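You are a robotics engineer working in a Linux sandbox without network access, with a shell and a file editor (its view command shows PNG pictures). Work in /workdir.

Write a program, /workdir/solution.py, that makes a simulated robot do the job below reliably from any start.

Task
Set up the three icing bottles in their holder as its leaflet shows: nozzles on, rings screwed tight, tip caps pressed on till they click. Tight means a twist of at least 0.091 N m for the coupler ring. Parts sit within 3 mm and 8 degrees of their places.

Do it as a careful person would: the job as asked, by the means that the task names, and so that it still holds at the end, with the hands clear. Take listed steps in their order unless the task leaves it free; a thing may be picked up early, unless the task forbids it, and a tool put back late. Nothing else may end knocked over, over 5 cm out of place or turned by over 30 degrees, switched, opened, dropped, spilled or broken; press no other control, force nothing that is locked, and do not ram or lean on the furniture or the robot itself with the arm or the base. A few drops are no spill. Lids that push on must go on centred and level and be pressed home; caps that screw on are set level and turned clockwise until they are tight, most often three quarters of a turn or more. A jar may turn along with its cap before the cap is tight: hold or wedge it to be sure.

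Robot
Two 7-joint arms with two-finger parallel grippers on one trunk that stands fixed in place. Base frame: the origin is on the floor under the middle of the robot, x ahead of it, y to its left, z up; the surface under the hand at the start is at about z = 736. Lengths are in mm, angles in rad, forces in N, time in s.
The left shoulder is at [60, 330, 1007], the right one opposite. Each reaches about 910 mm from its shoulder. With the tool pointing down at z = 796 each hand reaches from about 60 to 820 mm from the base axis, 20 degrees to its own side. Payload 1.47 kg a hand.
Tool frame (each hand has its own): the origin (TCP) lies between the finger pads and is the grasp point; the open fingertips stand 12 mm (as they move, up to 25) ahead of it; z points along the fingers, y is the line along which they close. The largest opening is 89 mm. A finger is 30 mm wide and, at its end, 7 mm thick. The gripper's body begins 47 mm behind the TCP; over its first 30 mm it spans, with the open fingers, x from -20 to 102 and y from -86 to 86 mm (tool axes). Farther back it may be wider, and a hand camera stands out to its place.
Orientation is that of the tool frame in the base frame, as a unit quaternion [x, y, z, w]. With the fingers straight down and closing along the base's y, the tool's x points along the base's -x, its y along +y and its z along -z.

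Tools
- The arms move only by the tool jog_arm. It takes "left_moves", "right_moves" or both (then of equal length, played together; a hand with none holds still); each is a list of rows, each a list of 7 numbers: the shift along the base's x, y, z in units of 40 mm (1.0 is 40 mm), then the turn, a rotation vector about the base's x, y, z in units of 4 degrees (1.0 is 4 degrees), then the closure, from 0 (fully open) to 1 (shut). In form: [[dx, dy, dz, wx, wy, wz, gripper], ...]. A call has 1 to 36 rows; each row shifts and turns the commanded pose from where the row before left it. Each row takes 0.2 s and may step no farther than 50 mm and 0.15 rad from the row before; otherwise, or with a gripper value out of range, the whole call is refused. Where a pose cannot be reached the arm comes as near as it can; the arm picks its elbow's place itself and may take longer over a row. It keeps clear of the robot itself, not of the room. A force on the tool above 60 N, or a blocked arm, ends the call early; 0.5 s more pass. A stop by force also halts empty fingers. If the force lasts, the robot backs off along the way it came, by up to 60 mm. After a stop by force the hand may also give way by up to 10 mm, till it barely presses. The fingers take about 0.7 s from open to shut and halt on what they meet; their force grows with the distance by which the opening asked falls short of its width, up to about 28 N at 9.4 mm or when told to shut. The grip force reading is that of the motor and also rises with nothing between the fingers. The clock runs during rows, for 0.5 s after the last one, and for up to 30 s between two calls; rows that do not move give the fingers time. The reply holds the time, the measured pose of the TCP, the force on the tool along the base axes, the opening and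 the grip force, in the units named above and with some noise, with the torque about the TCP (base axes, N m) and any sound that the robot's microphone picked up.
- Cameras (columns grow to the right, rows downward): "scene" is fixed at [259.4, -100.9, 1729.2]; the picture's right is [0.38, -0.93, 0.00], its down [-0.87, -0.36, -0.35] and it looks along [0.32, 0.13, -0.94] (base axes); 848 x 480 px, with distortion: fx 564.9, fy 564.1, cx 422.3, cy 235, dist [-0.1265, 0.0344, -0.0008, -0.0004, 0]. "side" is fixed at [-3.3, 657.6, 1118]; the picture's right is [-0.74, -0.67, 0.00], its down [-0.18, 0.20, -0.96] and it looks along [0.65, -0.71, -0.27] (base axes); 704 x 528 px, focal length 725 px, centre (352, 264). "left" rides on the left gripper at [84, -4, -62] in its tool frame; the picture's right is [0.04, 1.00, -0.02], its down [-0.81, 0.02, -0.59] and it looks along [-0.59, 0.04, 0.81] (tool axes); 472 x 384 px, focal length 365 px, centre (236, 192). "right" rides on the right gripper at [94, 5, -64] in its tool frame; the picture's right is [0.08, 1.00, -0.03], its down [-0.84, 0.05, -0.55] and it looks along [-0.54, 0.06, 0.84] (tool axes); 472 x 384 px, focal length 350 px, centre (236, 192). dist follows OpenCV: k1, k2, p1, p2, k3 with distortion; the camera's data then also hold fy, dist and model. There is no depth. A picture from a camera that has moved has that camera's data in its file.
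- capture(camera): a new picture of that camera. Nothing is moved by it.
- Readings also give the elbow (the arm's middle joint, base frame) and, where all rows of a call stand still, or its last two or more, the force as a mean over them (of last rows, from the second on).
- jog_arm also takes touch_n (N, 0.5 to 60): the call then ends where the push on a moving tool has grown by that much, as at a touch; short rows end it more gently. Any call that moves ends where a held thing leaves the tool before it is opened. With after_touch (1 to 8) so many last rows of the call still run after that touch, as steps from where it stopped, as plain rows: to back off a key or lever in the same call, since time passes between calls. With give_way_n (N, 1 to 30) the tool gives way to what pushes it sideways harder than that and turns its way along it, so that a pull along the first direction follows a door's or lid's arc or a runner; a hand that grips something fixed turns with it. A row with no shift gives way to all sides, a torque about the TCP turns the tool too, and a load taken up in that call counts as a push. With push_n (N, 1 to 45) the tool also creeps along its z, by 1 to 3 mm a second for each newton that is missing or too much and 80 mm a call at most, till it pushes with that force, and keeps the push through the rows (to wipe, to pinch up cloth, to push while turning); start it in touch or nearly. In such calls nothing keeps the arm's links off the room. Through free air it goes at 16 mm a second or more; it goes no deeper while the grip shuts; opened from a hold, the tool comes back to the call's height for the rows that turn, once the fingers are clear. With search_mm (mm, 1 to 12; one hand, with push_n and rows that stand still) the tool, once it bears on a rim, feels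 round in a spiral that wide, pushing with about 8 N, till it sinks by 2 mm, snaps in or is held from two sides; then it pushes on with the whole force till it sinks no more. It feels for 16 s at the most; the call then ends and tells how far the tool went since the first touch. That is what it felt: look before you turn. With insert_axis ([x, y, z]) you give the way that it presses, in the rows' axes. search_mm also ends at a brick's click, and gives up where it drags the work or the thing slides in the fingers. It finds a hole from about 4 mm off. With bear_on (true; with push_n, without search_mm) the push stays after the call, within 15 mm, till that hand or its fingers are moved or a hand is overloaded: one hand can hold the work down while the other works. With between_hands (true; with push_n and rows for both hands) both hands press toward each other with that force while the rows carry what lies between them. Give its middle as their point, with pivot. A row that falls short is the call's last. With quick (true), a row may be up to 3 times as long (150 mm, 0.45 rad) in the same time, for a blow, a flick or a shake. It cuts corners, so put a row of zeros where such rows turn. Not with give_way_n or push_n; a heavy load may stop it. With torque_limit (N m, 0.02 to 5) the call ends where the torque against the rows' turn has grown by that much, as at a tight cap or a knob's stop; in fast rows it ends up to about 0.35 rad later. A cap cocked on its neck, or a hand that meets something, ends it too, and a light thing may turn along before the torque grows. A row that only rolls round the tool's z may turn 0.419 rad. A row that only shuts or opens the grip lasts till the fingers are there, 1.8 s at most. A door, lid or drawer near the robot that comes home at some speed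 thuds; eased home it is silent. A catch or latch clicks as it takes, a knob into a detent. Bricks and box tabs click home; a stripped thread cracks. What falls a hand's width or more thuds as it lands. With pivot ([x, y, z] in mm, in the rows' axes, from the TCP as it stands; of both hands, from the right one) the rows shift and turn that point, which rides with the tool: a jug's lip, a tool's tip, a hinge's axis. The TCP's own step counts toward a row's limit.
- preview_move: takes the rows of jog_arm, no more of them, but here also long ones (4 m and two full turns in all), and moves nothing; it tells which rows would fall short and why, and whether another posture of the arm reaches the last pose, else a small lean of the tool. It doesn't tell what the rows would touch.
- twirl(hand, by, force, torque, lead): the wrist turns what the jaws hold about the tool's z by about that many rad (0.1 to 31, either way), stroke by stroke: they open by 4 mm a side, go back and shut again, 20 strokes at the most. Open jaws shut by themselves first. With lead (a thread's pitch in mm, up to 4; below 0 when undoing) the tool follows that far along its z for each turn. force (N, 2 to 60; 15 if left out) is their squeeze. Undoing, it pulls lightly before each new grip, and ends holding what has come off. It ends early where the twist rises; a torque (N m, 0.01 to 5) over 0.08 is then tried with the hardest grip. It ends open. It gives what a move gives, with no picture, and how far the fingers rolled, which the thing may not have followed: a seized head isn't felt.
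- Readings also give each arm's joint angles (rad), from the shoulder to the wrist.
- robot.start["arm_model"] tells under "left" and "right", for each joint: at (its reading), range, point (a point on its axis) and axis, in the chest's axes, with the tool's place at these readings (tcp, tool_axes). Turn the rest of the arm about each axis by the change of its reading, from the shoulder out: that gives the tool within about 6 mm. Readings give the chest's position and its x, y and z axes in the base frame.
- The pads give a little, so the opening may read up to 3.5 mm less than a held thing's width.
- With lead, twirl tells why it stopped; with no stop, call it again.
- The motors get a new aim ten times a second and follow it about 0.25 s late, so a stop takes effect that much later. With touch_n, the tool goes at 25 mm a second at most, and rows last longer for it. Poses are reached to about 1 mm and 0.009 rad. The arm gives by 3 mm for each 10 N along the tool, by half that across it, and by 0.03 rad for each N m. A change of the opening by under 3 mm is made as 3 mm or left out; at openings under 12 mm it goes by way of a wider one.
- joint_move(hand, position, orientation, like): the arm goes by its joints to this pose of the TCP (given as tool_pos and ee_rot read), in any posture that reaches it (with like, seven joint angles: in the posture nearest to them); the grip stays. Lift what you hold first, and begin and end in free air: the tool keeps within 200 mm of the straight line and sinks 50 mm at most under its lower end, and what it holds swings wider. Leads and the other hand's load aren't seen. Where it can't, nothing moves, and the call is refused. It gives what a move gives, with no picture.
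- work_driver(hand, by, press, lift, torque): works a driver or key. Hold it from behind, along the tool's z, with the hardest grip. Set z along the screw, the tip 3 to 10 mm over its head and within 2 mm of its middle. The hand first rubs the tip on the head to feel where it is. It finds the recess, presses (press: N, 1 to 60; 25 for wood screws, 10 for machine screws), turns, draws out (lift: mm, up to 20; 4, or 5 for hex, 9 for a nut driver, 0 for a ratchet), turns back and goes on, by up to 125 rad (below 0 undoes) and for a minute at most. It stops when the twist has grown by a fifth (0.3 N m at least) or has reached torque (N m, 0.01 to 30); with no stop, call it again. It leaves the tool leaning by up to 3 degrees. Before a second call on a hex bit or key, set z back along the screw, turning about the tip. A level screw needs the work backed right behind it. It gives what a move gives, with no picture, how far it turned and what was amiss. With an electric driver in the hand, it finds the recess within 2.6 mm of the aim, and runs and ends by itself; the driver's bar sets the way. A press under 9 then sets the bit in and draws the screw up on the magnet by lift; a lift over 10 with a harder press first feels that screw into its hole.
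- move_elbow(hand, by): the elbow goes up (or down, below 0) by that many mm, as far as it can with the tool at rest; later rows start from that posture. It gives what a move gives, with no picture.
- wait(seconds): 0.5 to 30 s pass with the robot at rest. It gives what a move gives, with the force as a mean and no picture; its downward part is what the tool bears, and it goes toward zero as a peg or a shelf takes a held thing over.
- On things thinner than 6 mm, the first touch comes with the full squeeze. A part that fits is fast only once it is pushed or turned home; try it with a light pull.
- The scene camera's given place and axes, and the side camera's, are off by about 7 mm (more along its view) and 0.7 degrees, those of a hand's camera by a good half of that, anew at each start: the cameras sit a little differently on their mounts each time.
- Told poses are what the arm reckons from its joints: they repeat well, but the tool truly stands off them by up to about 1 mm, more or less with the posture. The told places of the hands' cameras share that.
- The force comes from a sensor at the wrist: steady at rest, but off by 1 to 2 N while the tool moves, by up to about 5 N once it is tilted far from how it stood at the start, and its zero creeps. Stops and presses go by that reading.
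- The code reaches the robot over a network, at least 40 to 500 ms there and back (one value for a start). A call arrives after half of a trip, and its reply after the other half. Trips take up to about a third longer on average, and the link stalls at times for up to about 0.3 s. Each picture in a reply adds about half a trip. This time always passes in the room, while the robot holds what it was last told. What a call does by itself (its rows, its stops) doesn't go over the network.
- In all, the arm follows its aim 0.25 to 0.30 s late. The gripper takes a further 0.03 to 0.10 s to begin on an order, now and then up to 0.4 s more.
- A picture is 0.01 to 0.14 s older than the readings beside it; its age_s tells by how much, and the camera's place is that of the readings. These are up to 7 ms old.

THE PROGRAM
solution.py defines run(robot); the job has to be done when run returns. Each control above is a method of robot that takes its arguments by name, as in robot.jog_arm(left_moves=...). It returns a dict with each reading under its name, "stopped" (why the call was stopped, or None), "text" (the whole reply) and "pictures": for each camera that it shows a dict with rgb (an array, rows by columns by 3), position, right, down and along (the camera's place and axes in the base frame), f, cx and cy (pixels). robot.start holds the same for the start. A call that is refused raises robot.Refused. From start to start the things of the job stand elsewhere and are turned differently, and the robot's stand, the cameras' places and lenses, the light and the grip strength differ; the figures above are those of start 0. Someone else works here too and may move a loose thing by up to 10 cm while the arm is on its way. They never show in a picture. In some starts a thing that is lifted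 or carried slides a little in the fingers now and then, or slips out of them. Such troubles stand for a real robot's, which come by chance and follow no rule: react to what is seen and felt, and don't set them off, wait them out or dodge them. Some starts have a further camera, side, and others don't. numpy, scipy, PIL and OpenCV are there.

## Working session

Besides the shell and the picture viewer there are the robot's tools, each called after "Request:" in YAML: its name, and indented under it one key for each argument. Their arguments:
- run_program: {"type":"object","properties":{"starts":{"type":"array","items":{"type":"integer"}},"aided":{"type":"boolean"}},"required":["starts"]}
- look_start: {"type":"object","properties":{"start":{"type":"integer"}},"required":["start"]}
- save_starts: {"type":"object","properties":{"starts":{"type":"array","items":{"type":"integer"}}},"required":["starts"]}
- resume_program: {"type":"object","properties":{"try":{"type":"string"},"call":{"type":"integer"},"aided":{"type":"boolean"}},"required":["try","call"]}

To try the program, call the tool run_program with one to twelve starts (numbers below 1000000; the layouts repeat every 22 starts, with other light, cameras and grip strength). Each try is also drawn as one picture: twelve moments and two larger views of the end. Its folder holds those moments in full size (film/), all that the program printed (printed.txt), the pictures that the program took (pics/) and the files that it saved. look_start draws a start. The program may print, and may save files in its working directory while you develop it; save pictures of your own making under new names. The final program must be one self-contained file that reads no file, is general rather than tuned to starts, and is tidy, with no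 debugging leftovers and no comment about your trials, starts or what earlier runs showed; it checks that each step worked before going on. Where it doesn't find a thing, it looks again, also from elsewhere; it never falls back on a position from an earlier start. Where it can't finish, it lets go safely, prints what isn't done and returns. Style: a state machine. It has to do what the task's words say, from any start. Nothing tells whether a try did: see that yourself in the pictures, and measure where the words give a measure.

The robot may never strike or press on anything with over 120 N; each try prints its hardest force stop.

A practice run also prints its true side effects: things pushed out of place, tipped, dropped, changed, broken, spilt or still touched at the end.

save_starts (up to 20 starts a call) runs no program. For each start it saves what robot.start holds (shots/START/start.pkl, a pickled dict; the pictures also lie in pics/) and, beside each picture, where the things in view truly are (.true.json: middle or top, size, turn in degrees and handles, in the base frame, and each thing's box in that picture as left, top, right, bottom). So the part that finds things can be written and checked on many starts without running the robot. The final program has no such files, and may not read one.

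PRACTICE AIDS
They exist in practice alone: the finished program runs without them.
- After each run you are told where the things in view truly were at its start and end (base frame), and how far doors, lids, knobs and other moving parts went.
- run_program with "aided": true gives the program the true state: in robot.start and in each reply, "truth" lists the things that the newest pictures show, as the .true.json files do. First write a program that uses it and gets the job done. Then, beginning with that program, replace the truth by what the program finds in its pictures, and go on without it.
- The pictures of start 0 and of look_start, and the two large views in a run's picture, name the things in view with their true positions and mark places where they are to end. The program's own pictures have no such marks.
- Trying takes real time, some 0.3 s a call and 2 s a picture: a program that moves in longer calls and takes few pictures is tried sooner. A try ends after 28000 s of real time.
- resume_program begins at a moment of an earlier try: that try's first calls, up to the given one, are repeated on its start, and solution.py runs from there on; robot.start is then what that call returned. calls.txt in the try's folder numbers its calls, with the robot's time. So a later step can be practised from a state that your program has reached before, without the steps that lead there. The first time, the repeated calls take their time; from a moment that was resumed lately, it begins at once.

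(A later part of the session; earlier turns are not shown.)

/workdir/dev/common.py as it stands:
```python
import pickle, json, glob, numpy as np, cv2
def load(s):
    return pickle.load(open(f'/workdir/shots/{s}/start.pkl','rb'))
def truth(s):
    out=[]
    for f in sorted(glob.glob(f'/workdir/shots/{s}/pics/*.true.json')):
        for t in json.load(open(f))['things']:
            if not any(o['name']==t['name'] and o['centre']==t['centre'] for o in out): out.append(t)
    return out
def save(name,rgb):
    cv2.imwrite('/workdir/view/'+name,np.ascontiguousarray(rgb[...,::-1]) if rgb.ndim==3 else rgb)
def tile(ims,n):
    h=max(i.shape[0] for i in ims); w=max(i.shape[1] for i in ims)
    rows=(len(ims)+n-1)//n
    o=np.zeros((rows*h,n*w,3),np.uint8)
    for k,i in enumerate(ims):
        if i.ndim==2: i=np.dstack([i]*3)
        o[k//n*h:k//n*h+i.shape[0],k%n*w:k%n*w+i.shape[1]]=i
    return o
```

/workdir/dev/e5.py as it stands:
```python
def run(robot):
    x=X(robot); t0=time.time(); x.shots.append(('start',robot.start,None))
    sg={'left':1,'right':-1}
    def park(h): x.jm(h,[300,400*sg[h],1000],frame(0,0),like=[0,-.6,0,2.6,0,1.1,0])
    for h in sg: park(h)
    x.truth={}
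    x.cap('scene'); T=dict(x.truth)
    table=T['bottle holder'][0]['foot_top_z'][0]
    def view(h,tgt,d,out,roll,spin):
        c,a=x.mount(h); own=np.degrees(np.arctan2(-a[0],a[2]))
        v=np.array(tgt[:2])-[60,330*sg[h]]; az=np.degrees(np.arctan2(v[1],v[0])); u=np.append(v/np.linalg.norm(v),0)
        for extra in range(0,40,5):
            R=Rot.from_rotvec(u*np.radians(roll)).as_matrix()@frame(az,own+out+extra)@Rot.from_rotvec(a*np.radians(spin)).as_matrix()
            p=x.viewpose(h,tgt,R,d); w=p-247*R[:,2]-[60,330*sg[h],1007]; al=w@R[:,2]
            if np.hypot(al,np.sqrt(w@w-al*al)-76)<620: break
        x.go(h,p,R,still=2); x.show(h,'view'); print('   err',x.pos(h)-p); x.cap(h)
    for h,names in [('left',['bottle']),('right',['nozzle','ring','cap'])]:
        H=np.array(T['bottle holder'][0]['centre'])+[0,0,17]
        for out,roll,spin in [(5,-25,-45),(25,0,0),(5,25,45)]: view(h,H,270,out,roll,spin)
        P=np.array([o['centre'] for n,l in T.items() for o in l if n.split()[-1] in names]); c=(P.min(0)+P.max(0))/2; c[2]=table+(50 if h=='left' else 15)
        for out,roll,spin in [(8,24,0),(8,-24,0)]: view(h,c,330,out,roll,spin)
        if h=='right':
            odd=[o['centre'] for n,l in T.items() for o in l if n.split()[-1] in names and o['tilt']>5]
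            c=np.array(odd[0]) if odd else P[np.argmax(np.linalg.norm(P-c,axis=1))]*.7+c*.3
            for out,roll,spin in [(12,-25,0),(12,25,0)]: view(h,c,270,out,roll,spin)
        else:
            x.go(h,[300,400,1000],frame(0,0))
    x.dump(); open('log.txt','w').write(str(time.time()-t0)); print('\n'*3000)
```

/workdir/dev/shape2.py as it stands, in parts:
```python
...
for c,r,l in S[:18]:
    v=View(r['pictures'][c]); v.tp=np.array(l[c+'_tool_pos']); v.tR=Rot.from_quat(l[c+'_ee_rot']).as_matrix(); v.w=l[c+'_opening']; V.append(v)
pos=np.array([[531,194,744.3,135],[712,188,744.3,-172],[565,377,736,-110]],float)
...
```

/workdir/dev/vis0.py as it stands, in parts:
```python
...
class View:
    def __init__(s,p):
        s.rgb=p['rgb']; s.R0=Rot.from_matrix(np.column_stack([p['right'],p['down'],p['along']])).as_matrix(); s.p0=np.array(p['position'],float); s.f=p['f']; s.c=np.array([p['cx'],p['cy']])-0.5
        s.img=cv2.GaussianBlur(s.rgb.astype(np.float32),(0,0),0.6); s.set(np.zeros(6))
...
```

Request:
run_program:
  starts: [2,4,8,10,11,15,18,21,26,6,9,19]
  aided: true

```text
start 2: the program ran to its end; ended at 58 s after 28 calls; force stops 0; side effects: none; picture: runs/008_start2/film.png
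truly, at the start (base frame, mm): bottle holder middle [693.0, 21.0, 750.0], turned -142.0 degrees; blue icing bottle middle [720.0, 366.0, 794.0], turned -16.0 degrees; star nozzle middle [595.0, -342.0, 749.0], turned 33.0 degrees; green icing bottle middle [542.0, 370.0, 786.0], turned -20.0 degrees; writing nozzle middle [763.0, -215.0, 757.0], turned 27.0 degrees; pink icing bottle middle [752.0, 216.0, 794.0], turned 144.0 degrees; leaf nozzle middle [684.0, -154.0, 757.0], turned -11.0 degrees; coupler ring middle [732.0, -282.0, 748.0], turned 45.0 degrees; blue tip cap middle [597.0, -195.0, 750.0], turned 47.0 degrees; coupler ring middle [676.0, -223.0, 748.0], turned -85.0 degrees; green tip cap middle [728.0, -174.0, 750.0], turned -26.0 degrees; coupler ring middle [650.0, -292.0, 748.0], turned -152.0 degrees; pink tip cap middle [752.0, -378.0, 742.0], turned -111.0 degrees; nozzle board middle [653.0, -235.0, 736.0], turned -115.0 degrees; tea towel middle [465.0, -527.0, 752.0], its own corners [[599.0, -535.0, 733.0], [537.0, -475.0, 733.0], [328.0, -559.0, 733.0], [430.0, -537.0, 760.0]], 21% lying open; bottle board middle [722.0, 293.0, 736.0], turned -96.0 degrees
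truly, at the end (base frame, mm): bottle holder middle [693.0, 21.0, 750.0], turned -142.0 degrees; blue icing bottle middle [720.0, 366.0, 794.0], turned -16.0 degrees; star nozzle middle [595.0, -342.0, 749.0], turned 33.0 degrees; green icing bottle middle [542.0, 370.0, 786.0], turned -20.0 degrees; writing nozzle middle [763.0, -215.0, 757.0], turned 27.0 degrees; pink icing bottle middle [752.0, 216.0, 794.0], turned 144.0 degrees; leaf nozzle middle [684.0, -154.0, 757.0], turned -11.0 degrees; coupler ring middle [732.0, -282.0, 748.0], turned 45.0 degrees; blue tip cap middle [597.0, -195.0, 750.0], turned 47.0 degrees; coupler ring middle [676.0, -223.0, 748.0], turned -85.0 degrees; green tip cap middle [728.0, -174.0, 750.0], turned -26.0 degrees; coupler ring middle [650.0, -292.0, 748.0], turned -152.0 degrees; pink tip cap middle [752.0, -378.0, 742.0], turned -111.0 degrees; nozzle board middle [653.0, -235.0, 736.0], turned -115.0 degrees; tea towel middle [465.0, -527.0, 752.0], its own corners [[599.0, -535.0, 733.0], [537.0, -475.0, 733.0], [328.0, -559.0, 733.0], [430.0, -537.0, 760.0]], 21% lying open

start 4: the program ran to its end; ended at 56 s after 28 calls; force stops 0; side effects: none; picture: runs/008_start4/film.png
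truly, at the start (base frame, mm): bottle holder middle [603.0, 14.0, 753.0], turned 147.0 degrees; pink icing bottle middle [809.0, 175.0, 796.0], turned 132.0 degrees; star nozzle middle [712.0, -373.0, 760.0], turned -93.0 degrees; blue icing bottle middle [763.0, 270.0, 796.0], turned 43.0 degrees; writing nozzle middle [578.0, -270.0, 760.0], turned -147.0 degrees; green icing bottle middle [536.0, 267.0, 788.0], turned 19.0 degrees; leaf nozzle middle [581.0, -369.0, 760.0], turned -151.0 degrees; coupler ring middle [644.0, -243.0, 751.0], turned 19.0 degrees; pink tip cap middle [618.0, -174.0, 745.0], turned 65.0 degrees; coupler ring middle [578.0, -186.0, 751.0], turned -118.0 degrees; blue tip cap middle [697.0, -278.0, 753.0], turned 145.0 degrees; coupler ring middle [678.0, -388.0, 751.0], turned 163.0 degrees; green tip cap middle [504.0, -221.0, 745.0], turned -69.0 degrees; nozzle board middle [642.0, -301.0, 740.0], turned -101.0 degrees
truly, at the end (base frame, mm): bottle holder middle [603.0, 14.0, 753.0], turned 147.0 degrees; pink icing bottle middle [809.0, 175.0, 796.0], turned 132.0 degrees; star nozzle middle [712.0, -373.0, 760.0], turned -93.0 degrees; blue icing bottle middle [763.0, 270.0, 796.0], turned 43.0 degrees; writing nozzle middle [578.0, -270.0, 760.0], turned -147.0 degrees; green icing bottle middle [536.0, 267.0, 788.0], turned 19.0 degrees; leaf nozzle middle [581.0, -369.0, 760.0], turned -151.0 degrees; coupler ring middle [644.0, -243.0, 751.0], turned 19.0 degrees; pink tip cap middle [618.0, -174.0, 745.0], turned 65.0 degrees; coupler ring middle [578.0, -186.0, 751.0], turned -118.0 degrees; blue tip cap middle [697.0, -278.0, 753.0], turned 145.0 degrees; coupler ring middle [678.0, -388.0, 751.0], turned 163.0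 degrees; green tip cap middle [504.0, -221.0, 745.0], turned -69.0 degrees; nozzle board middle [642.0, -301.0, 740.0], turned -101.0 degrees; tea towel middle [475.0, -571.0, 756.0], its own corners [[610.0, -573.0, 737.0], [545.0, -517.0, 737.0], [340.0, -610.0, 737.0], [441.0, -583.0, 763.0]], 21% lying open; pink t-shirt middle [571.0, 596.0, 768.0], its own corners (two of the hem, then the upper outer ends) [[650.0, 593.0, 737.0], [577.0, 592.0, 737.0], [531.0, 699.0, 737.0], [618.0, 515.0, 737.0]], the middle of its top edge [489.0, 627.0, 741.0], 20% lying open

start 8: the program ran to its end; ended at 53 s after 28 calls; force stops 0; side effects: none; picture: runs/008_start8/film.png
truly, at the start (base frame, mm): bottle holder middle [586.0, -50.0, 749.0], turned 138.0 degrees; green icing bottle middle [555.0, 130.0, 790.0], turned 48.0 degrees; star nozzle middle [566.0, -430.0, 756.0], turned 41.0 degrees; blue icing bottle middle [646.0, 219.0, 790.0], turned -52.0 degrees; writing nozzle middle [607.0, -343.0, 756.0], turned 145.0 degrees; pink icing bottle middle [721.0, 69.0, 790.0], turned 10.0 degrees; leaf nozzle middle [484.0, -421.0, 756.0], turned 1.0 degrees; coupler ring middle [492.0, -365.0, 747.0], turned -78.0 degrees; green tip cap middle [585.0, -246.0, 741.0], turned -111.0 degrees; coupler ring middle [697.0, -437.0, 739.0], turned -129.0 degrees; blue tip cap middle [637.0, -410.0, 749.0], turned 127.0 degrees; coupler ring middle [540.0, -249.0, 744.0], turned -176.0 degrees; pink tip cap middle [493.0, -288.0, 749.0], turned -17.0 degrees; nozzle board middle [576.0, -366.0, 736.0], turned -103.0 degrees
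truly, at the end (base frame, mm): bottle holder middle [586.0, -50.0, 749.0], turned 138.0 degrees; green icing bottle middle [555.0, 130.0, 790.0], turned 48.0 degrees; star nozzle middle [566.0, -430.0, 756.0], turned 41.0 degrees; blue icing bottle middle [646.0, 219.0, 790.0], turned -52.0 degrees; writing nozzle middle [607.0, -343.0, 756.0], turned 145.0 degrees; pink icing bottle middle [721.0, 69.0, 790.0], turned 10.0 degrees; leaf nozzle middle [484.0, -421.0, 756.0], turned 1.0 degrees; coupler ring middle [492.0, -365.0, 747.0], turned -78.0 degrees; green tip cap middle [585.0, -246.0, 741.0], turned -111.0 degrees; coupler ring middle [697.0, -437.0, 739.0], turned -129.0 degrees; blue tip cap middle [637.0, -410.0, 749.0], turned 127.0 degrees; coupler ring middle [540.0, -249.0, 744.0], turned -176.0 degrees; pink tip cap middle [493.0, -288.0, 749.0], turned -17.0 degrees; nozzle board middle [576.0, -366.0, 736.0], turned -103.0 degrees; tea towel middle [419.0, -646.0, 752.0], its own corners [[554.0, -653.0, 733.0], [491.0, -594.0, 733.0], [283.0, -679.0, 733.0], [385.0, -657.0, 760.0]], 21% lying open; pink t-shirt middle [563.0, 517.0, 764.0], its own corners (two of the hem, then the upper outer ends) [[642.0, 511.0, 733.0], [569.0, 512.0, 733.0], [527.0, 621.0, 733.0], [607.0, 433.0, 733.0]], the middle of its top edge [483.0, 551.0, 737.0], 20% lying open

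start 10: the program ran to its end; ended at 45 s after 28 calls; force stops 0; side effects: none; picture: runs/008_start10/film.png
truly, at the start (base frame, mm): bottle holder middle [651.0, -28.0, 755.0], turned -20.0 degrees; pink icing bottle middle [711.0, 296.0, 796.0], turned -160.0 degrees; star nozzle middle [567.0, -321.0, 762.0], turned 101.0 degrees; blue icing bottle middle [827.0, 253.0, 796.0], turned 108.0 degrees; writing nozzle middle [661.0, -335.0, 762.0], turned -139.0 degrees; green icing bottle middle [696.0, 405.0, 788.0], turned -17.0 degrees; leaf nozzle middle [760.0, -177.0, 754.0], turned -100.0 degrees; coupler ring middle [537.0, -260.0, 754.0], turned 40.0 degrees; pink tip cap middle [589.0, -205.0, 756.0], turned 165.0 degrees; coupler ring middle [707.0, -156.0, 750.0], turned -109.0 degrees; blue tip cap middle [565.0, -175.0, 756.0], turned 57.0 degrees; coupler ring middle [611.0, -332.0, 754.0], turned -124.0 degrees; green tip cap middle [550.0, -194.0, 756.0], turned -146.0 degrees; nozzle board middle [611.0, -264.0, 743.0], turned -93.0 degrees; bottle board middle [721.0, 265.0, 742.0], turned -89.0 degrees
truly, at the end (base frame, mm): bottle holder middle [651.0, -28.0, 755.0], turned -20.0 degrees; pink icing bottle middle [711.0, 296.0, 796.0], turned -160.0 degrees; star nozzle middle [567.0, -321.0, 762.0], turned 101.0 degrees; blue icing bottle middle [827.0, 253.0, 796.0], turned 108.0 degrees; writing nozzle middle [661.0, -335.0, 762.0], turned -139.0 degrees; green icing bottle middle [696.0, 405.0, 788.0], turned -17.0 degrees; leaf nozzle middle [760.0, -177.0, 754.0], turned -100.0 degrees; coupler ring middle [537.0, -260.0, 754.0], turned 40.0 degrees; pink tip cap middle [589.0, -205.0, 756.0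], turned 165.0 degrees; coupler ring middle [707.0, -156.0, 750.0], turned -109.0 degrees; blue tip cap middle [565.0, -175.0, 756.0], turned 57.0 degrees; coupler ring middle [611.0, -332.0, 754.0], turned -124.0 degrees; green tip cap middle [550.0, -194.0, 756.0], turned -146.0 degrees; nozzle board middle [611.0, -264.0, 743.0], turned -93.0 degrees; tea towel middle [446.0, -531.0, 759.0], its own corners [[580.0, -544.0, 739.0], [520.0, -482.0, 739.0], [308.0, -557.0, 739.0], [412.0, -540.0, 766.0]], 21% lying open; bottle leaflet middle [950.0, 6.0, 871.0], turned -98.0 degrees

start 11: the program ran to its end; ended at 45 s after 28 calls; force stops 0; side effects: none; picture: runs/008_start11/film.png
truly, at the start (base frame, mm): bottle holder middle [605.0, 76.0, 749.0], turned -9.0 degrees; blue icing bottle middle [617.0, 472.0, 781.0], turned -112.0 degrees; star nozzle middle [709.0, -238.0, 740.0], turned 87.0 degrees; green icing bottle middle [481.0, 321.0, 781.0], turned -161.0 degrees; writing nozzle middle [480.0, -117.0, 748.0], turned -105.0 degrees; pink icing bottle middle [792.0, 415.0, 753.0], turned -100.0 degrees; leaf nozzle middle [693.0, -84.0, 756.0], turned 96.0 degrees; coupler ring middle [506.0, -301.0, 741.0], turned -104.0 degrees; blue tip cap middle [630.0, -226.0, 750.0], turned 170.0 degrees; coupler ring middle [608.0, -134.0, 748.0], turned -97.0 degrees; green tip cap middle [521.0, -201.0, 750.0], turned 130.0 degrees; coupler ring middle [576.0, -218.0, 748.0], turned -147.0 degrees; pink tip cap middle [638.0, -274.0, 742.0], turned 58.0 degrees; bottle board middle [623.0, 333.0, 738.0], turned -79.0 degrees; nozzle board middle [597.0, -164.0, 737.0], turned -93.0 degrees
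truly, at the end (base frame, mm): bottle holder middle [605.0, 76.0, 749.0], turned -9.0 degrees; blue icing bottle middle [617.0, 472.0, 781.0], turned -112.0 degrees; star nozzle middle [709.0, -238.0, 740.0], turned 87.0 degrees; green icing bottle middle [481.0, 321.0, 781.0], turned -161.0 degrees; writing nozzle middle [480.0, -117.0, 748.0], turned -105.0 degrees; pink icing bottle middle [792.0, 415.0, 753.0], turned -100.0 degrees; leaf nozzle middle [693.0, -84.0, 756.0], turned 96.0 degrees; coupler ring middle [506.0, -301.0, 741.0], turned -104.0 degrees; blue tip cap middle [630.0, -226.0, 750.0], turned 170.0 degrees; coupler ring middle [608.0, -134.0, 748.0], turned -97.0 degrees; green tip cap middle [521.0, -201.0, 750.0], turned 130.0 degrees; coupler ring middle [576.0, -218.0, 748.0], turned -147.0 degrees; pink tip cap middle [638.0, -274.0, 742.0], turned 58.0 degrees; nozzle board middle [597.0, -164.0, 737.0], turned -93.0 degrees; tea towel middle [441.0, -472.0, 754.0], its own corners [[575.0, -467.0, 734.0], [508.0, -414.0, 734.0], [308.0, -517.0, 734.0], [408.0, -486.0, 761.0]], 21% lying open; pink t-shirt middle [478.0, 699.0, 765.0], its own corners (two of the hem, then the upper outer ends) [[557.0, 700.0, 735.0], [485.0, 695.0, 735.0], [433.0, 799.0, 735.0], [529.0, 620.0, 735.0]], the middle of its top edge [395.0, 726.0, 738.0], 20% lying open

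start 15: the program ran to its end; ended at 46 s after 28 calls; force stops 0; side effects: none; picture: runs/008_start15/film.png
truly, at the start (base frame, mm): bottle holder middle [623.0, -38.0, 764.0], turned -168.0 degrees; pink icing bottle middle [749.0, 267.0, 806.0], turned -4.0 degrees; star nozzle middle [625.0, -259.0, 771.0], turned -25.0 degrees; green icing bottle middle [692.0, 380.0, 798.0], turned 99.0 degrees; writing nozzle middle [600.0, -337.0, 771.0], turned 51.0 degrees; blue icing bottle middle [785.0, 202.0, 806.0], turned -144.0 degrees; leaf nozzle middle [665.0, -313.0, 771.0], turned -148.0 degrees; coupler ring middle [662.0, -203.0, 763.0], turned 64.0 degrees; pink tip cap middle [756.0, -315.0, 756.0], turned -88.0 degrees; coupler ring middle [557.0, -253.0, 763.0], turned -149.0 degrees; green tip cap middle [698.0, -254.0, 764.0], turned -176.0 degrees; coupler ring middle [716.0, -374.0, 760.0], turned 73.0 degrees; blue tip cap middle [573.0, -193.0, 764.0], turned -84.0 degrees; nozzle board middle [635.0, -270.0, 751.0], turned -95.0 degrees; bottle board middle [727.0, 235.0, 751.0], turned -107.0 degrees
truly, at the end (base frame, mm): bottle holder middle [623.0, -38.0, 764.0], turned -168.0 degrees; pink icing bottle middle [749.0, 267.0, 806.0], turned -4.0 degrees; star nozzle middle [625.0, -259.0, 771.0], turned -25.0 degrees; green icing bottle middle [692.0, 380.0, 798.0], turned 99.0 degrees; writing nozzle middle [600.0, -337.0, 771.0], turned 51.0 degrees; blue icing bottle middle [785.0, 202.0, 806.0], turned -144.0 degrees; leaf nozzle middle [665.0, -313.0, 771.0], turned -148.0 degrees; coupler ring middle [662.0, -203.0, 763.0], turned 64.0 degrees; pink tip cap middle [756.0, -315.0, 756.0], turned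 -88.0 degrees; coupler ring middle [557.0, -253.0, 763.0], turned -149.0 degrees; green tip cap middle [698.0, -254.0, 764.0], turned -176.0 degrees; coupler ring middle [716.0, -374.0, 760.0], turned 73.0 degrees; blue tip cap middle [573.0, -193.0, 764.0], turned -84.0 degrees; nozzle board middle [635.0, -270.0, 751.0], turned -95.0 degrees; tea towel middle [448.0, -551.0, 767.0], its own corners [[581.0, -571.0, 747.0], [524.0, -506.0, 747.0], [309.0, -571.0, 747.0], [413.0, -558.0, 774.0]], 21% lying open; bottle leaflet middle [953.0, -152.0, 879.0], turned -100.0 degrees

start 18: the program ran to its end; ended at 45 s after 28 calls; force stops 0; side effects: none; picture: runs/008_start18/film.png
truly, at the start (base frame, mm): bottle holder middle [588.0, 12.0, 757.0], turned 118.0 degrees; green icing bottle middle [603.0, 404.0, 792.0], turned -123.0 degrees; star nozzle middle [739.0, -165.0, 747.0], turned 58.0 degrees; pink icing bottle middle [626.0, 288.0, 800.0], turned 14.0 degrees; writing nozzle middle [678.0, -269.0, 764.0], turned -73.0 degrees; blue icing bottle middle [698.0, 394.0, 792.0], turned -12.0 degrees; leaf nozzle middle [734.0, -235.0, 756.0], turned 145.0 degrees; coupler ring middle [619.0, -148.0, 755.0], turned -31.0 degrees; green tip cap middle [599.0, -355.0, 749.0], turned -171.0 degrees; coupler ring middle [646.0, -200.0, 755.0], turned -77.0 degrees; pink tip cap middle [530.0, -312.0, 756.0], turned 90.0 degrees; coupler ring middle [559.0, -270.0, 755.0], turned -4.0 degrees; blue tip cap middle [539.0, -165.0, 756.0], turned 142.0 degrees; nozzle board middle [618.0, -236.0, 743.0], turned -92.0 degrees; tea towel middle [462.0, -548.0, 760.0], its own corners [[597.0, -546.0, 741.0], [530.0, -491.0, 741.0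], [328.0, -590.0, 741.0], [429.0, -561.0, 767.0]], 21% lying open; bottle board middle [625.0, 267.0, 744.0], turned -91.0 degrees
truly, at the end (base frame, mm): bottle holder middle [588.0, 12.0, 757.0], turned 118.0 degrees; green icing bottle middle [603.0, 404.0, 792.0], turned -123.0 degrees; star nozzle middle [739.0, -165.0, 747.0], turned 58.0 degrees; pink icing bottle middle [626.0, 288.0, 800.0], turned 14.0 degrees; writing nozzle middle [678.0, -269.0, 764.0], turned -73.0 degrees; blue icing bottle middle [698.0, 394.0, 792.0], turned -12.0 degrees; leaf nozzle middle [734.0, -235.0, 756.0], turned 145.0 degrees; coupler ring middle [619.0, -148.0, 755.0], turned -31.0 degrees; green tip cap middle [599.0, -355.0, 749.0], turned -171.0 degrees; coupler ring middle [646.0, -200.0, 755.0], turned -77.0 degrees; pink tip cap middle [530.0, -312.0, 756.0], turned 90.0 degrees; coupler ring middle [559.0, -270.0, 755.0], turned -4.0 degrees; blue tip cap middle [539.0, -165.0, 756.0], turned 142.0 degrees; nozzle board middle [618.0, -236.0, 743.0], turned -92.0 degrees; bottle leaflet middle [881.0, 17.0, 872.0], turned -97.0 degrees; tea towel middle [462.0, -548.0, 760.0], its own corners [[597.0, -546.0, 741.0], [530.0, -491.0, 741.0], [328.0, -590.0, 741.0], [429.0, -561.0, 767.0]], 21% lying open

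start 21: the program ran to its end; ended at 48 s after 28 calls; force stops 0; side effects: none; picture: runs/008_start21/film.png
truly, at the start (base frame, mm): bottle holder middle [599.0, -18.0, 754.0], turned -116.0 degrees; pink icing bottle middle [673.0, 188.0, 797.0], turned -78.0 degrees; star nozzle middle [831.0, -214.0, 762.0], turned -70.0 degrees; blue icing bottle middle [614.0, 369.0, 759.0], turned -82.0 degrees; writing nozzle middle [736.0, -383.0, 762.0], turned -93.0 degrees; green icing bottle middle [548.0, 349.0, 790.0], turned -95.0 degrees; leaf nozzle middle [826.0, -270.0, 762.0], turned -174.0 degrees; coupler ring middle [735.0, -227.0, 753.0], turned 112.0 degrees; pink tip cap middle [685.0, -263.0, 754.0], turned -84.0 degrees; coupler ring middle [639.0, -362.0, 753.0], turned -75.0 degrees; blue tip cap middle [656.0, -206.0, 754.0], turned -100.0 degrees; coupler ring middle [767.0, -318.0, 753.0], turned -99.0 degrees; green tip cap middle [722.0, -337.0, 754.0], turned -114.0 degrees; bottle board middle [631.0, 215.0, 740.0], turned -96.0 degrees; nozzle board middle [739.0, -287.0, 741.0], turned -95.0 degrees
truly, at the end (base frame, mm): bottle holder middle [599.0, -18.0, 754.0], turned -116.0 degrees; pink icing bottle middle [673.0, 188.0, 797.0], turned -78.0 degrees; star nozzle middle [831.0, -214.0, 762.0], turned -70.0 degrees; blue icing bottle middle [614.0, 369.0, 759.0], turned -82.0 degrees; writing nozzle middle [736.0, -383.0, 762.0], turned -93.0 degrees; green icing bottle middle [548.0, 349.0, 790.0], turned -95.0 degrees; leaf nozzle middle [826.0, -270.0, 762.0], turned -174.0 degrees; coupler ring middle [735.0, -227.0, 753.0], turned 112.0 degrees; pink tip cap middle [685.0, -263.0, 754.0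], turned -84.0 degrees; coupler ring middle [639.0, -362.0, 753.0], turned -75.0 degrees; blue tip cap middle [656.0, -206.0, 754.0], turned -100.0 degrees; coupler ring middle [767.0, -318.0, 753.0], turned -99.0 degrees; green tip cap middle [722.0, -337.0, 754.0], turned -114.0 degrees; nozzle board middle [739.0, -287.0, 741.0], turned -95.0 degrees; pink t-shirt middle [464.0, 547.0, 768.0], its own corners (two of the hem, then the upper outer ends) [[542.0, 562.0, 738.0], [472.0, 544.0, 738.0], [403.0, 638.0, 738.0], [528.0, 478.0, 738.0]], the middle of its top edge [378.0, 559.0, 742.0], 20% lying open; tea towel middle [629.0, -613.0, 757.0], its own corners [[761.0, -585.0, 737.0], [685.0, -544.0, 737.0], [506.0, -681.0, 737.0], [599.0, -632.0, 764.0]], 21% lying open

start 26: the program ran to its end; ended at 41 s after 28 calls; force stops 0; side effects: none; picture: runs/008_start26/film.png
truly, at the start (base frame, mm): bottle holder middle [603.0, 14.0, 753.0], turned 147.0 degrees; pink icing bottle middle [809.0, 175.0, 796.0], turned 132.0 degrees; star nozzle middle [712.0, -373.0, 760.0], turned -93.0 degrees; blue icing bottle middle [763.0, 270.0, 796.0], turned 43.0 degrees; writing nozzle middle [578.0, -270.0, 760.0], turned -147.0 degrees; green icing bottle middle [536.0, 267.0, 788.0], turned 19.0 degrees; leaf nozzle middle [581.0, -369.0, 760.0], turned -151.0 degrees; coupler ring middle [644.0, -243.0, 751.0], turned 19.0 degrees; pink tip cap middle [618.0, -174.0, 745.0], turned 65.0 degrees; coupler ring middle [578.0, -186.0, 751.0], turned -118.0 degrees; blue tip cap middle [697.0, -278.0, 753.0], turned 145.0 degrees; coupler ring middle [678.0, -388.0, 751.0], turned 163.0 degrees; green tip cap middle [488.0, -223.0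, 746.0], turned -82.0 degrees; nozzle board middle [642.0, -301.0, 740.0], turned -101.0 degrees; bottle board middle [718.0, 246.0, 740.0], turned -88.0 degrees
truly, at the end (base frame, mm): bottle holder middle [603.0, 14.0, 753.0], turned 147.0 degrees; pink icing bottle middle [809.0, 175.0, 796.0], turned 132.0 degrees; star nozzle middle [712.0, -373.0, 760.0], turned -93.0 degrees; blue icing bottle middle [763.0, 270.0, 796.0], turned 43.0 degrees; writing nozzle middle [578.0, -270.0, 760.0], turned -147.0 degrees; green icing bottle middle [536.0, 267.0, 788.0], turned 19.0 degrees; leaf nozzle middle [581.0, -369.0, 760.0], turned -151.0 degrees; coupler ring middle [644.0, -243.0, 751.0], turned 19.0 degrees; pink tip cap middle [618.0, -174.0, 745.0], turned 65.0 degrees; coupler ring middle [578.0, -186.0, 751.0], turned -118.0 degrees; blue tip cap middle [697.0, -278.0, 753.0], turned 145.0 degrees; coupler ring middle [678.0, -388.0, 751.0], turned 163.0 degrees; green tip cap middle [488.0, -223.0, 746.0], turned -82.0 degrees; nozzle board middle [642.0, -301.0, 740.0], turned -101.0 degrees; tea towel middle [475.0, -571.0, 756.0], its own corners [[610.0, -573.0, 737.0], [545.0, -517.0, 737.0], [340.0, -610.0, 737.0], [441.0, -583.0, 763.0]], 21% lying open; pink t-shirt middle [571.0, 596.0, 768.0], its own corners (two of the hem, then the upper outer ends) [[650.0, 593.0, 737.0], [577.0, 592.0, 737.0], [531.0, 699.0, 737.0], [618.0, 515.0, 737.0]], the middle of its top edge [489.0, 627.0, 741.0], 20% lying open

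start 6: the program ran to its end; ended at 45 s after 28 calls; force stops 0; side effects: none; picture: runs/008_start6/film.png
truly, at the start (base frame, mm): bottle holder middle [665.0, 162.0, 762.0], turned 22.0 degrees; blue icing bottle middle [602.0, 320.0, 803.0], turned -101.0 degrees; star nozzle middle [728.0, -70.0, 769.0], turned -69.0 degrees; pink icing bottle middle [625.0, 444.0, 803.0], turned 118.0 degrees; writing nozzle middle [630.0, -214.0, 769.0], turned -149.0 degrees; green icing bottle middle [747.0, 480.0, 803.0], turned 38.0 degrees; leaf nozzle middle [756.0, -88.0, 769.0], turned 14.0 degrees; coupler ring middle [748.0, -245.0, 761.0], turned 10.0 degrees; blue tip cap middle [652.0, -86.0, 762.0], turned -110.0 degrees; coupler ring middle [585.0, -109.0, 761.0], turned 0.0 degrees; pink tip cap middle [622.0, -42.0, 762.0], turned -1.0 degrees; coupler ring middle [657.0, -196.0, 761.0], turned 150.0 degrees; green tip cap middle [725.0, -227.0, 762.0], turned -108.0 degrees; tea towel middle [541.0, -447.0, 766.0], its own corners [[676.0, -437.0, 747.0], [606.0, -386.0, 747.0], [410.0, -496.0, 747.0], [509.0, -461.0, 773.0]], 21% lying open; bottle board middle [692.0, 406.0, 750.0], turned -87.0 degrees
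truly, at the end (base frame, mm): bottle holder middle [665.0, 162.0, 762.0], turned 22.0 degrees; blue icing bottle middle [602.0, 320.0, 803.0], turned -101.0 degrees; star nozzle middle [728.0, -70.0, 769.0], turned -69.0 degrees; pink icing bottle middle [625.0, 444.0, 803.0], turned 118.0 degrees; writing nozzle middle [630.0, -214.0, 769.0], turned -149.0 degrees; green icing bottle middle [747.0, 480.0, 803.0], turned 38.0 degrees; leaf nozzle middle [756.0, -88.0, 769.0], turned 14.0 degrees; coupler ring middle [748.0, -245.0, 761.0], turned 10.0 degrees; blue tip cap middle [652.0, -86.0, 762.0], turned -110.0 degrees; coupler ring middle [585.0, -109.0, 761.0], turned 0.0 degrees; pink tip cap middle [622.0, -42.0, 762.0], turned -1.0 degrees; coupler ring middle [657.0, -196.0, 761.0], turned 150.0 degrees; green tip cap middle [725.0, -227.0, 762.0], turned -108.0 degrees; nozzle board middle [667.0, -146.0, 750.0], turned -104.0 degrees; tea towel middle [541.0, -447.0, 766.0], its own corners [[676.0, -437.0, 747.0], [606.0, -386.0, 747.0], [410.0, -496.0, 747.0], [509.0, -461.0, 773.0]], 21% lying open

start 9: the program ran to its end; ended at 49 s after 28 calls; force stops 0; side effects: none; picture: runs/008_start9/film.png
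truly, at the start (base frame, mm): bottle holder middle [716.0, 55.0, 756.0], turned 148.0 degrees; pink icing bottle middle [824.0, 398.0, 792.0], turned -127.0 degrees; star nozzle middle [770.0, -355.0, 754.0], turned -47.0 degrees; green icing bottle middle [638.0, 299.0, 800.0], turned -50.0 degrees; writing nozzle middle [807.0, -254.0, 754.0], turned 23.0 degrees; blue icing bottle middle [847.0, 295.0, 800.0], turned -97.0 degrees; leaf nozzle middle [722.0, -349.0, 754.0], turned 79.0 degrees; coupler ring middle [604.0, -253.0, 754.0], turned 165.0 degrees; pink tip cap middle [769.0, -327.0, 755.0], turned 154.0 degrees; coupler ring middle [691.0, -310.0, 754.0], turned 119.0 degrees; green tip cap middle [733.0, -272.0, 755.0], turned -39.0 degrees; coupler ring middle [607.0, -306.0, 754.0], turned 71.0 degrees; blue tip cap middle [623.0, -207.0, 755.0], turned -144.0 degrees; nozzle board middle [690.0, -241.0, 742.0], turned -89.0 degrees; bottle board middle [763.0, 287.0, 742.0], turned -98.0 degrees
truly, at the end (base frame, mm): bottle holder middle [716.0, 55.0, 756.0], turned 148.0 degrees; pink icing bottle middle [824.0, 398.0, 792.0], turned -127.0 degrees; star nozzle middle [770.0, -355.0, 754.0], turned -47.0 degrees; green icing bottle middle [638.0, 299.0, 800.0], turned -50.0 degrees; writing nozzle middle [807.0, -254.0, 754.0], turned 23.0 degrees; blue icing bottle middle [847.0, 295.0, 800.0], turned -97.0 degrees; leaf nozzle middle [722.0, -349.0, 754.0], turned 79.0 degrees; coupler ring middle [604.0, -253.0, 754.0], turned 165.0 degrees; pink tip cap middle [769.0, -327.0, 755.0], turned 154.0 degrees; coupler ring middle [691.0, -310.0, 754.0], turned 119.0 degrees; green tip cap middle [733.0, -272.0, 755.0], turned -39.0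 degrees; coupler ring middle [607.0, -306.0, 754.0], turned 71.0 degrees; blue tip cap middle [623.0, -207.0, 755.0], turned -144.0 degrees; nozzle board middle [690.0, -241.0, 742.0], turned -89.0 degrees; tea towel middle [521.0, -526.0, 758.0], its own corners [[655.0, -532.0, 738.0], [592.0, -474.0, 738.0], [384.0, -560.0, 738.0], [487.0, -537.0, 765.0]], 21% lying open

start 19: the program ran to its end; ended at 52 s after 28 calls; force stops 0; side effects: none; picture: runs/008_start19/film.png
truly, at the start (base frame, mm): bottle holder middle [645.0, 123.0, 756.0], turned 13.0 degrees; green icing bottle middle [605.0, 360.0, 797.0], turned -72.0 degrees; star nozzle middle [768.0, -40.0, 755.0], turned -129.0 degrees; pink icing bottle middle [650.0, 326.0, 797.0], turned 168.0 degrees; writing nozzle middle [598.0, -128.0, 763.0], turned -150.0 degrees; blue icing bottle middle [520.0, 327.0, 797.0], turned -16.0 degrees; leaf nozzle middle [718.0, -31.0, 763.0], turned 147.0 degrees; coupler ring middle [636.0, -113.0, 755.0], turned -69.0 degrees; green tip cap middle [686.0, -48.0, 757.0], turned 46.0 degrees; coupler ring middle [712.0, -142.0, 755.0], turned 175.0 degrees; pink tip cap middle [595.0, -198.0, 757.0], turned -167.0 degrees; coupler ring middle [659.0, -212.0, 755.0], turned -81.0 degrees; blue tip cap middle [610.0, -233.0, 757.0], turned -137.0 degrees; nozzle board middle [662.0, -143.0, 744.0], turned -70.0 degrees; bottle board middle [606.0, 383.0, 744.0], turned -53.0 degrees; tea towel middle [557.0, -464.0, 760.0], its own corners [[690.0, -442.0, 741.0], [616.0, -398.0, 741.0], [431.0, -526.0, 741.0], [526.0, -482.0, 768.0]], 21% lying open
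truly, at the end (base frame, mm): bottle holder middle [645.0, 123.0, 756.0], turned 13.0 degrees; green icing bottle middle [605.0, 360.0, 797.0], turned -72.0 degrees; star nozzle middle [768.0, -40.0, 755.0], turned -129.0 degrees; pink icing bottle middle [650.0, 326.0, 797.0], turned 168.0 degrees; writing nozzle middle [598.0, -128.0, 763.0], turned -150.0 degrees; blue icing bottle middle [520.0, 327.0, 797.0], turned -16.0 degrees; leaf nozzle middle [718.0, -31.0, 763.0], turned 147.0 degrees; coupler ring middle [636.0, -113.0, 755.0], turned -69.0 degrees; green tip cap middle [686.0, -48.0, 757.0], turned 46.0 degrees; coupler ring middle [712.0, -142.0, 755.0], turned 175.0 degrees; pink tip cap middle [595.0, -198.0, 757.0], turned -167.0 degrees; coupler ring middle [659.0, -212.0, 755.0], turned -81.0 degrees; blue tip cap middle [610.0, -233.0, 757.0], turned -137.0 degrees; nozzle board middle [662.0, -143.0, 744.0], turned -70.0 degrees; tea towel middle [557.0, -464.0, 760.0], its own corners [[690.0, -442.0, 741.0], [616.0, -398.0, 741.0], [431.0, -526.0, 741.0], [526.0, -482.0, 768.0]], 21% lying open; bottle leaflet middle [915.0, 153.0, 873.0], turned -86.0 degrees
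```

```bash
cd /workdir; for d in runs/0{08,09,1?}_*; do echo $d $(cat $d/log.txt); done
```

```text
runs/008_start10 34.796974658966064
runs/008_start11 35.35895824432373
runs/008_start15 35.113988637924194
runs/008_start18 35.6972336769104
runs/008_start19 38.867101192474365
runs/008_start2 42.58673048019409
runs/008_start21 37.63595676422119
runs/008_start26 33.62575101852417
runs/008_start4 40.68985104560852
runs/008_start6 35.88099122047424
runs/008_start8 39.554213523864746
runs/008_start9 37.295883655548096
runs/009_*
runs/01?_*cat: 'runs/009_*/log.txt': No such file or directory
cat: 'runs/01?_*/log.txt': No such file or directory
```

```bash
cd /workdir/dev
cat > look1.py <<'E'
from common import *
ims=[];hs=[]
for s in [2,4,8,10,11,15,18,21,26,6,9,19]:
    S=pickle.load(open(f'../runs/008_start{s}/shots.pkl','rb'))
    p=S[1][1]['pictures']['scene']
    X,Y=np.meshgrid(np.arange(1150,200,-3.),np.arange(800,-950,-3.),indexing='ij')
    tz=[o for o in S[1][1]['truth'] if o['name']=='bottle holder'][0]['foot_top_z'][0]
    P=np.dstack([X,Y,X*0+tz]).reshape(-1,3)-p['position']; q=P@np.column_stack([p['right'],p['down'],p['along']])
    uv=cv2.projectPoints(q,np.zeros(3),np.zeros(3),np.array([[p['f'],0,p['cx']],[0,p['fy'],p['cy']],[0,0,1]]),np.array(p['dist']))[0].reshape(*X.shape,2).astype(np.float32)
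    im=cv2.remap(p['rgb'],uv[...,0],uv[...,1],cv2.INTER_LINEAR); cv2.putText(im,str(s),(3,20),0,.7,(255,0,0),2); ims.append(im)
    print(s,p['model'],len(p['dist']),S[0][1]['left_joint angles'],S[0][1]['right_joint angles'])
    if s in(2,11,26,10): hs+=[S[i][1]['pictures'][S[i][0]]['rgb'] for i in(5,10,12,13)]
save('a.png',tile(ims,3)); save('b.png',tile(hs,4))
E
python3 look1.py
```

```text
2 radial 5 [0.67, -0.185, -0.197, 2.094, -0.038, 1.229, -2.653] [1.604, -0.641, -1.052, 2.114, -0.553, 1.41, -2.393]
4 radial 5 [1.016, -0.386, -0.353, 2.096, -0.133, 1.41, -2.431] [1.613, -0.602, -1.035, 2.056, -0.513, 1.44, -2.402]
8 radial 5 [0.663, -0.134, 0.052, 1.836, 0.007, 1.44, -2.428] [1.091, -0.684, -0.63, 2.234, -0.384, 1.496, -2.536]
10 radial 5 [0.881, -0.253, -0.424, 2.187, -0.112, 1.189, -2.632] [1.145, -0.372, -0.628, 2.037, -0.218, 1.414, -2.557]
11 radial 5 [1.278, -0.394, -0.761, 2.162, -0.279, 1.283, -2.506] [1.031, -0.454, -0.374, 2.101, -0.162, 1.464, -2.431]
15 radial 5 [0.836, -0.138, -0.325, 2.051, -0.047, 1.223, -2.611] [1.573, -0.689, -0.892, 2.084, -0.518, 1.543, -2.313]
18 radial 5 [0.773, -0.136, -0.257, 1.965, -0.035, 1.307, -2.615] [1.396, -0.595, -1.052, 2.203, -0.531, 1.304, -2.559]
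21 radial 5 [0.826, -0.169, -0.319, 1.986, -0.056, 1.319, -2.618] [1.403, -0.436, -1.049, 2.124, -0.393, 1.269, -2.621]
26 radial 5 [0.658, -0.138, -0.15, 1.951, -0.021, 1.326, -2.628] [1.552, -0.716, -0.853, 2.056, -0.518, 1.6, -2.32]
6 radial 5 [0.476, -0.264, -0.07, 2.171, -0.019, 1.234, -2.726] [-0.625, 0.127, -0.044, 1.63, 0.007, 1.384, 2.471]
9 radial 5 [0.864, -0.232, -0.4, 2.173, -0.096, 1.183, -2.632] [1.59, -0.592, -0.956, 1.962, -0.475, 1.55, -2.41]
19 radial 5 [0.686, -0.229, -0.23, 2.089, -0.054, 1.276, -2.663] [1.15, -0.253, -0.625, 2.03, -0.152, 1.321, -2.564]
```

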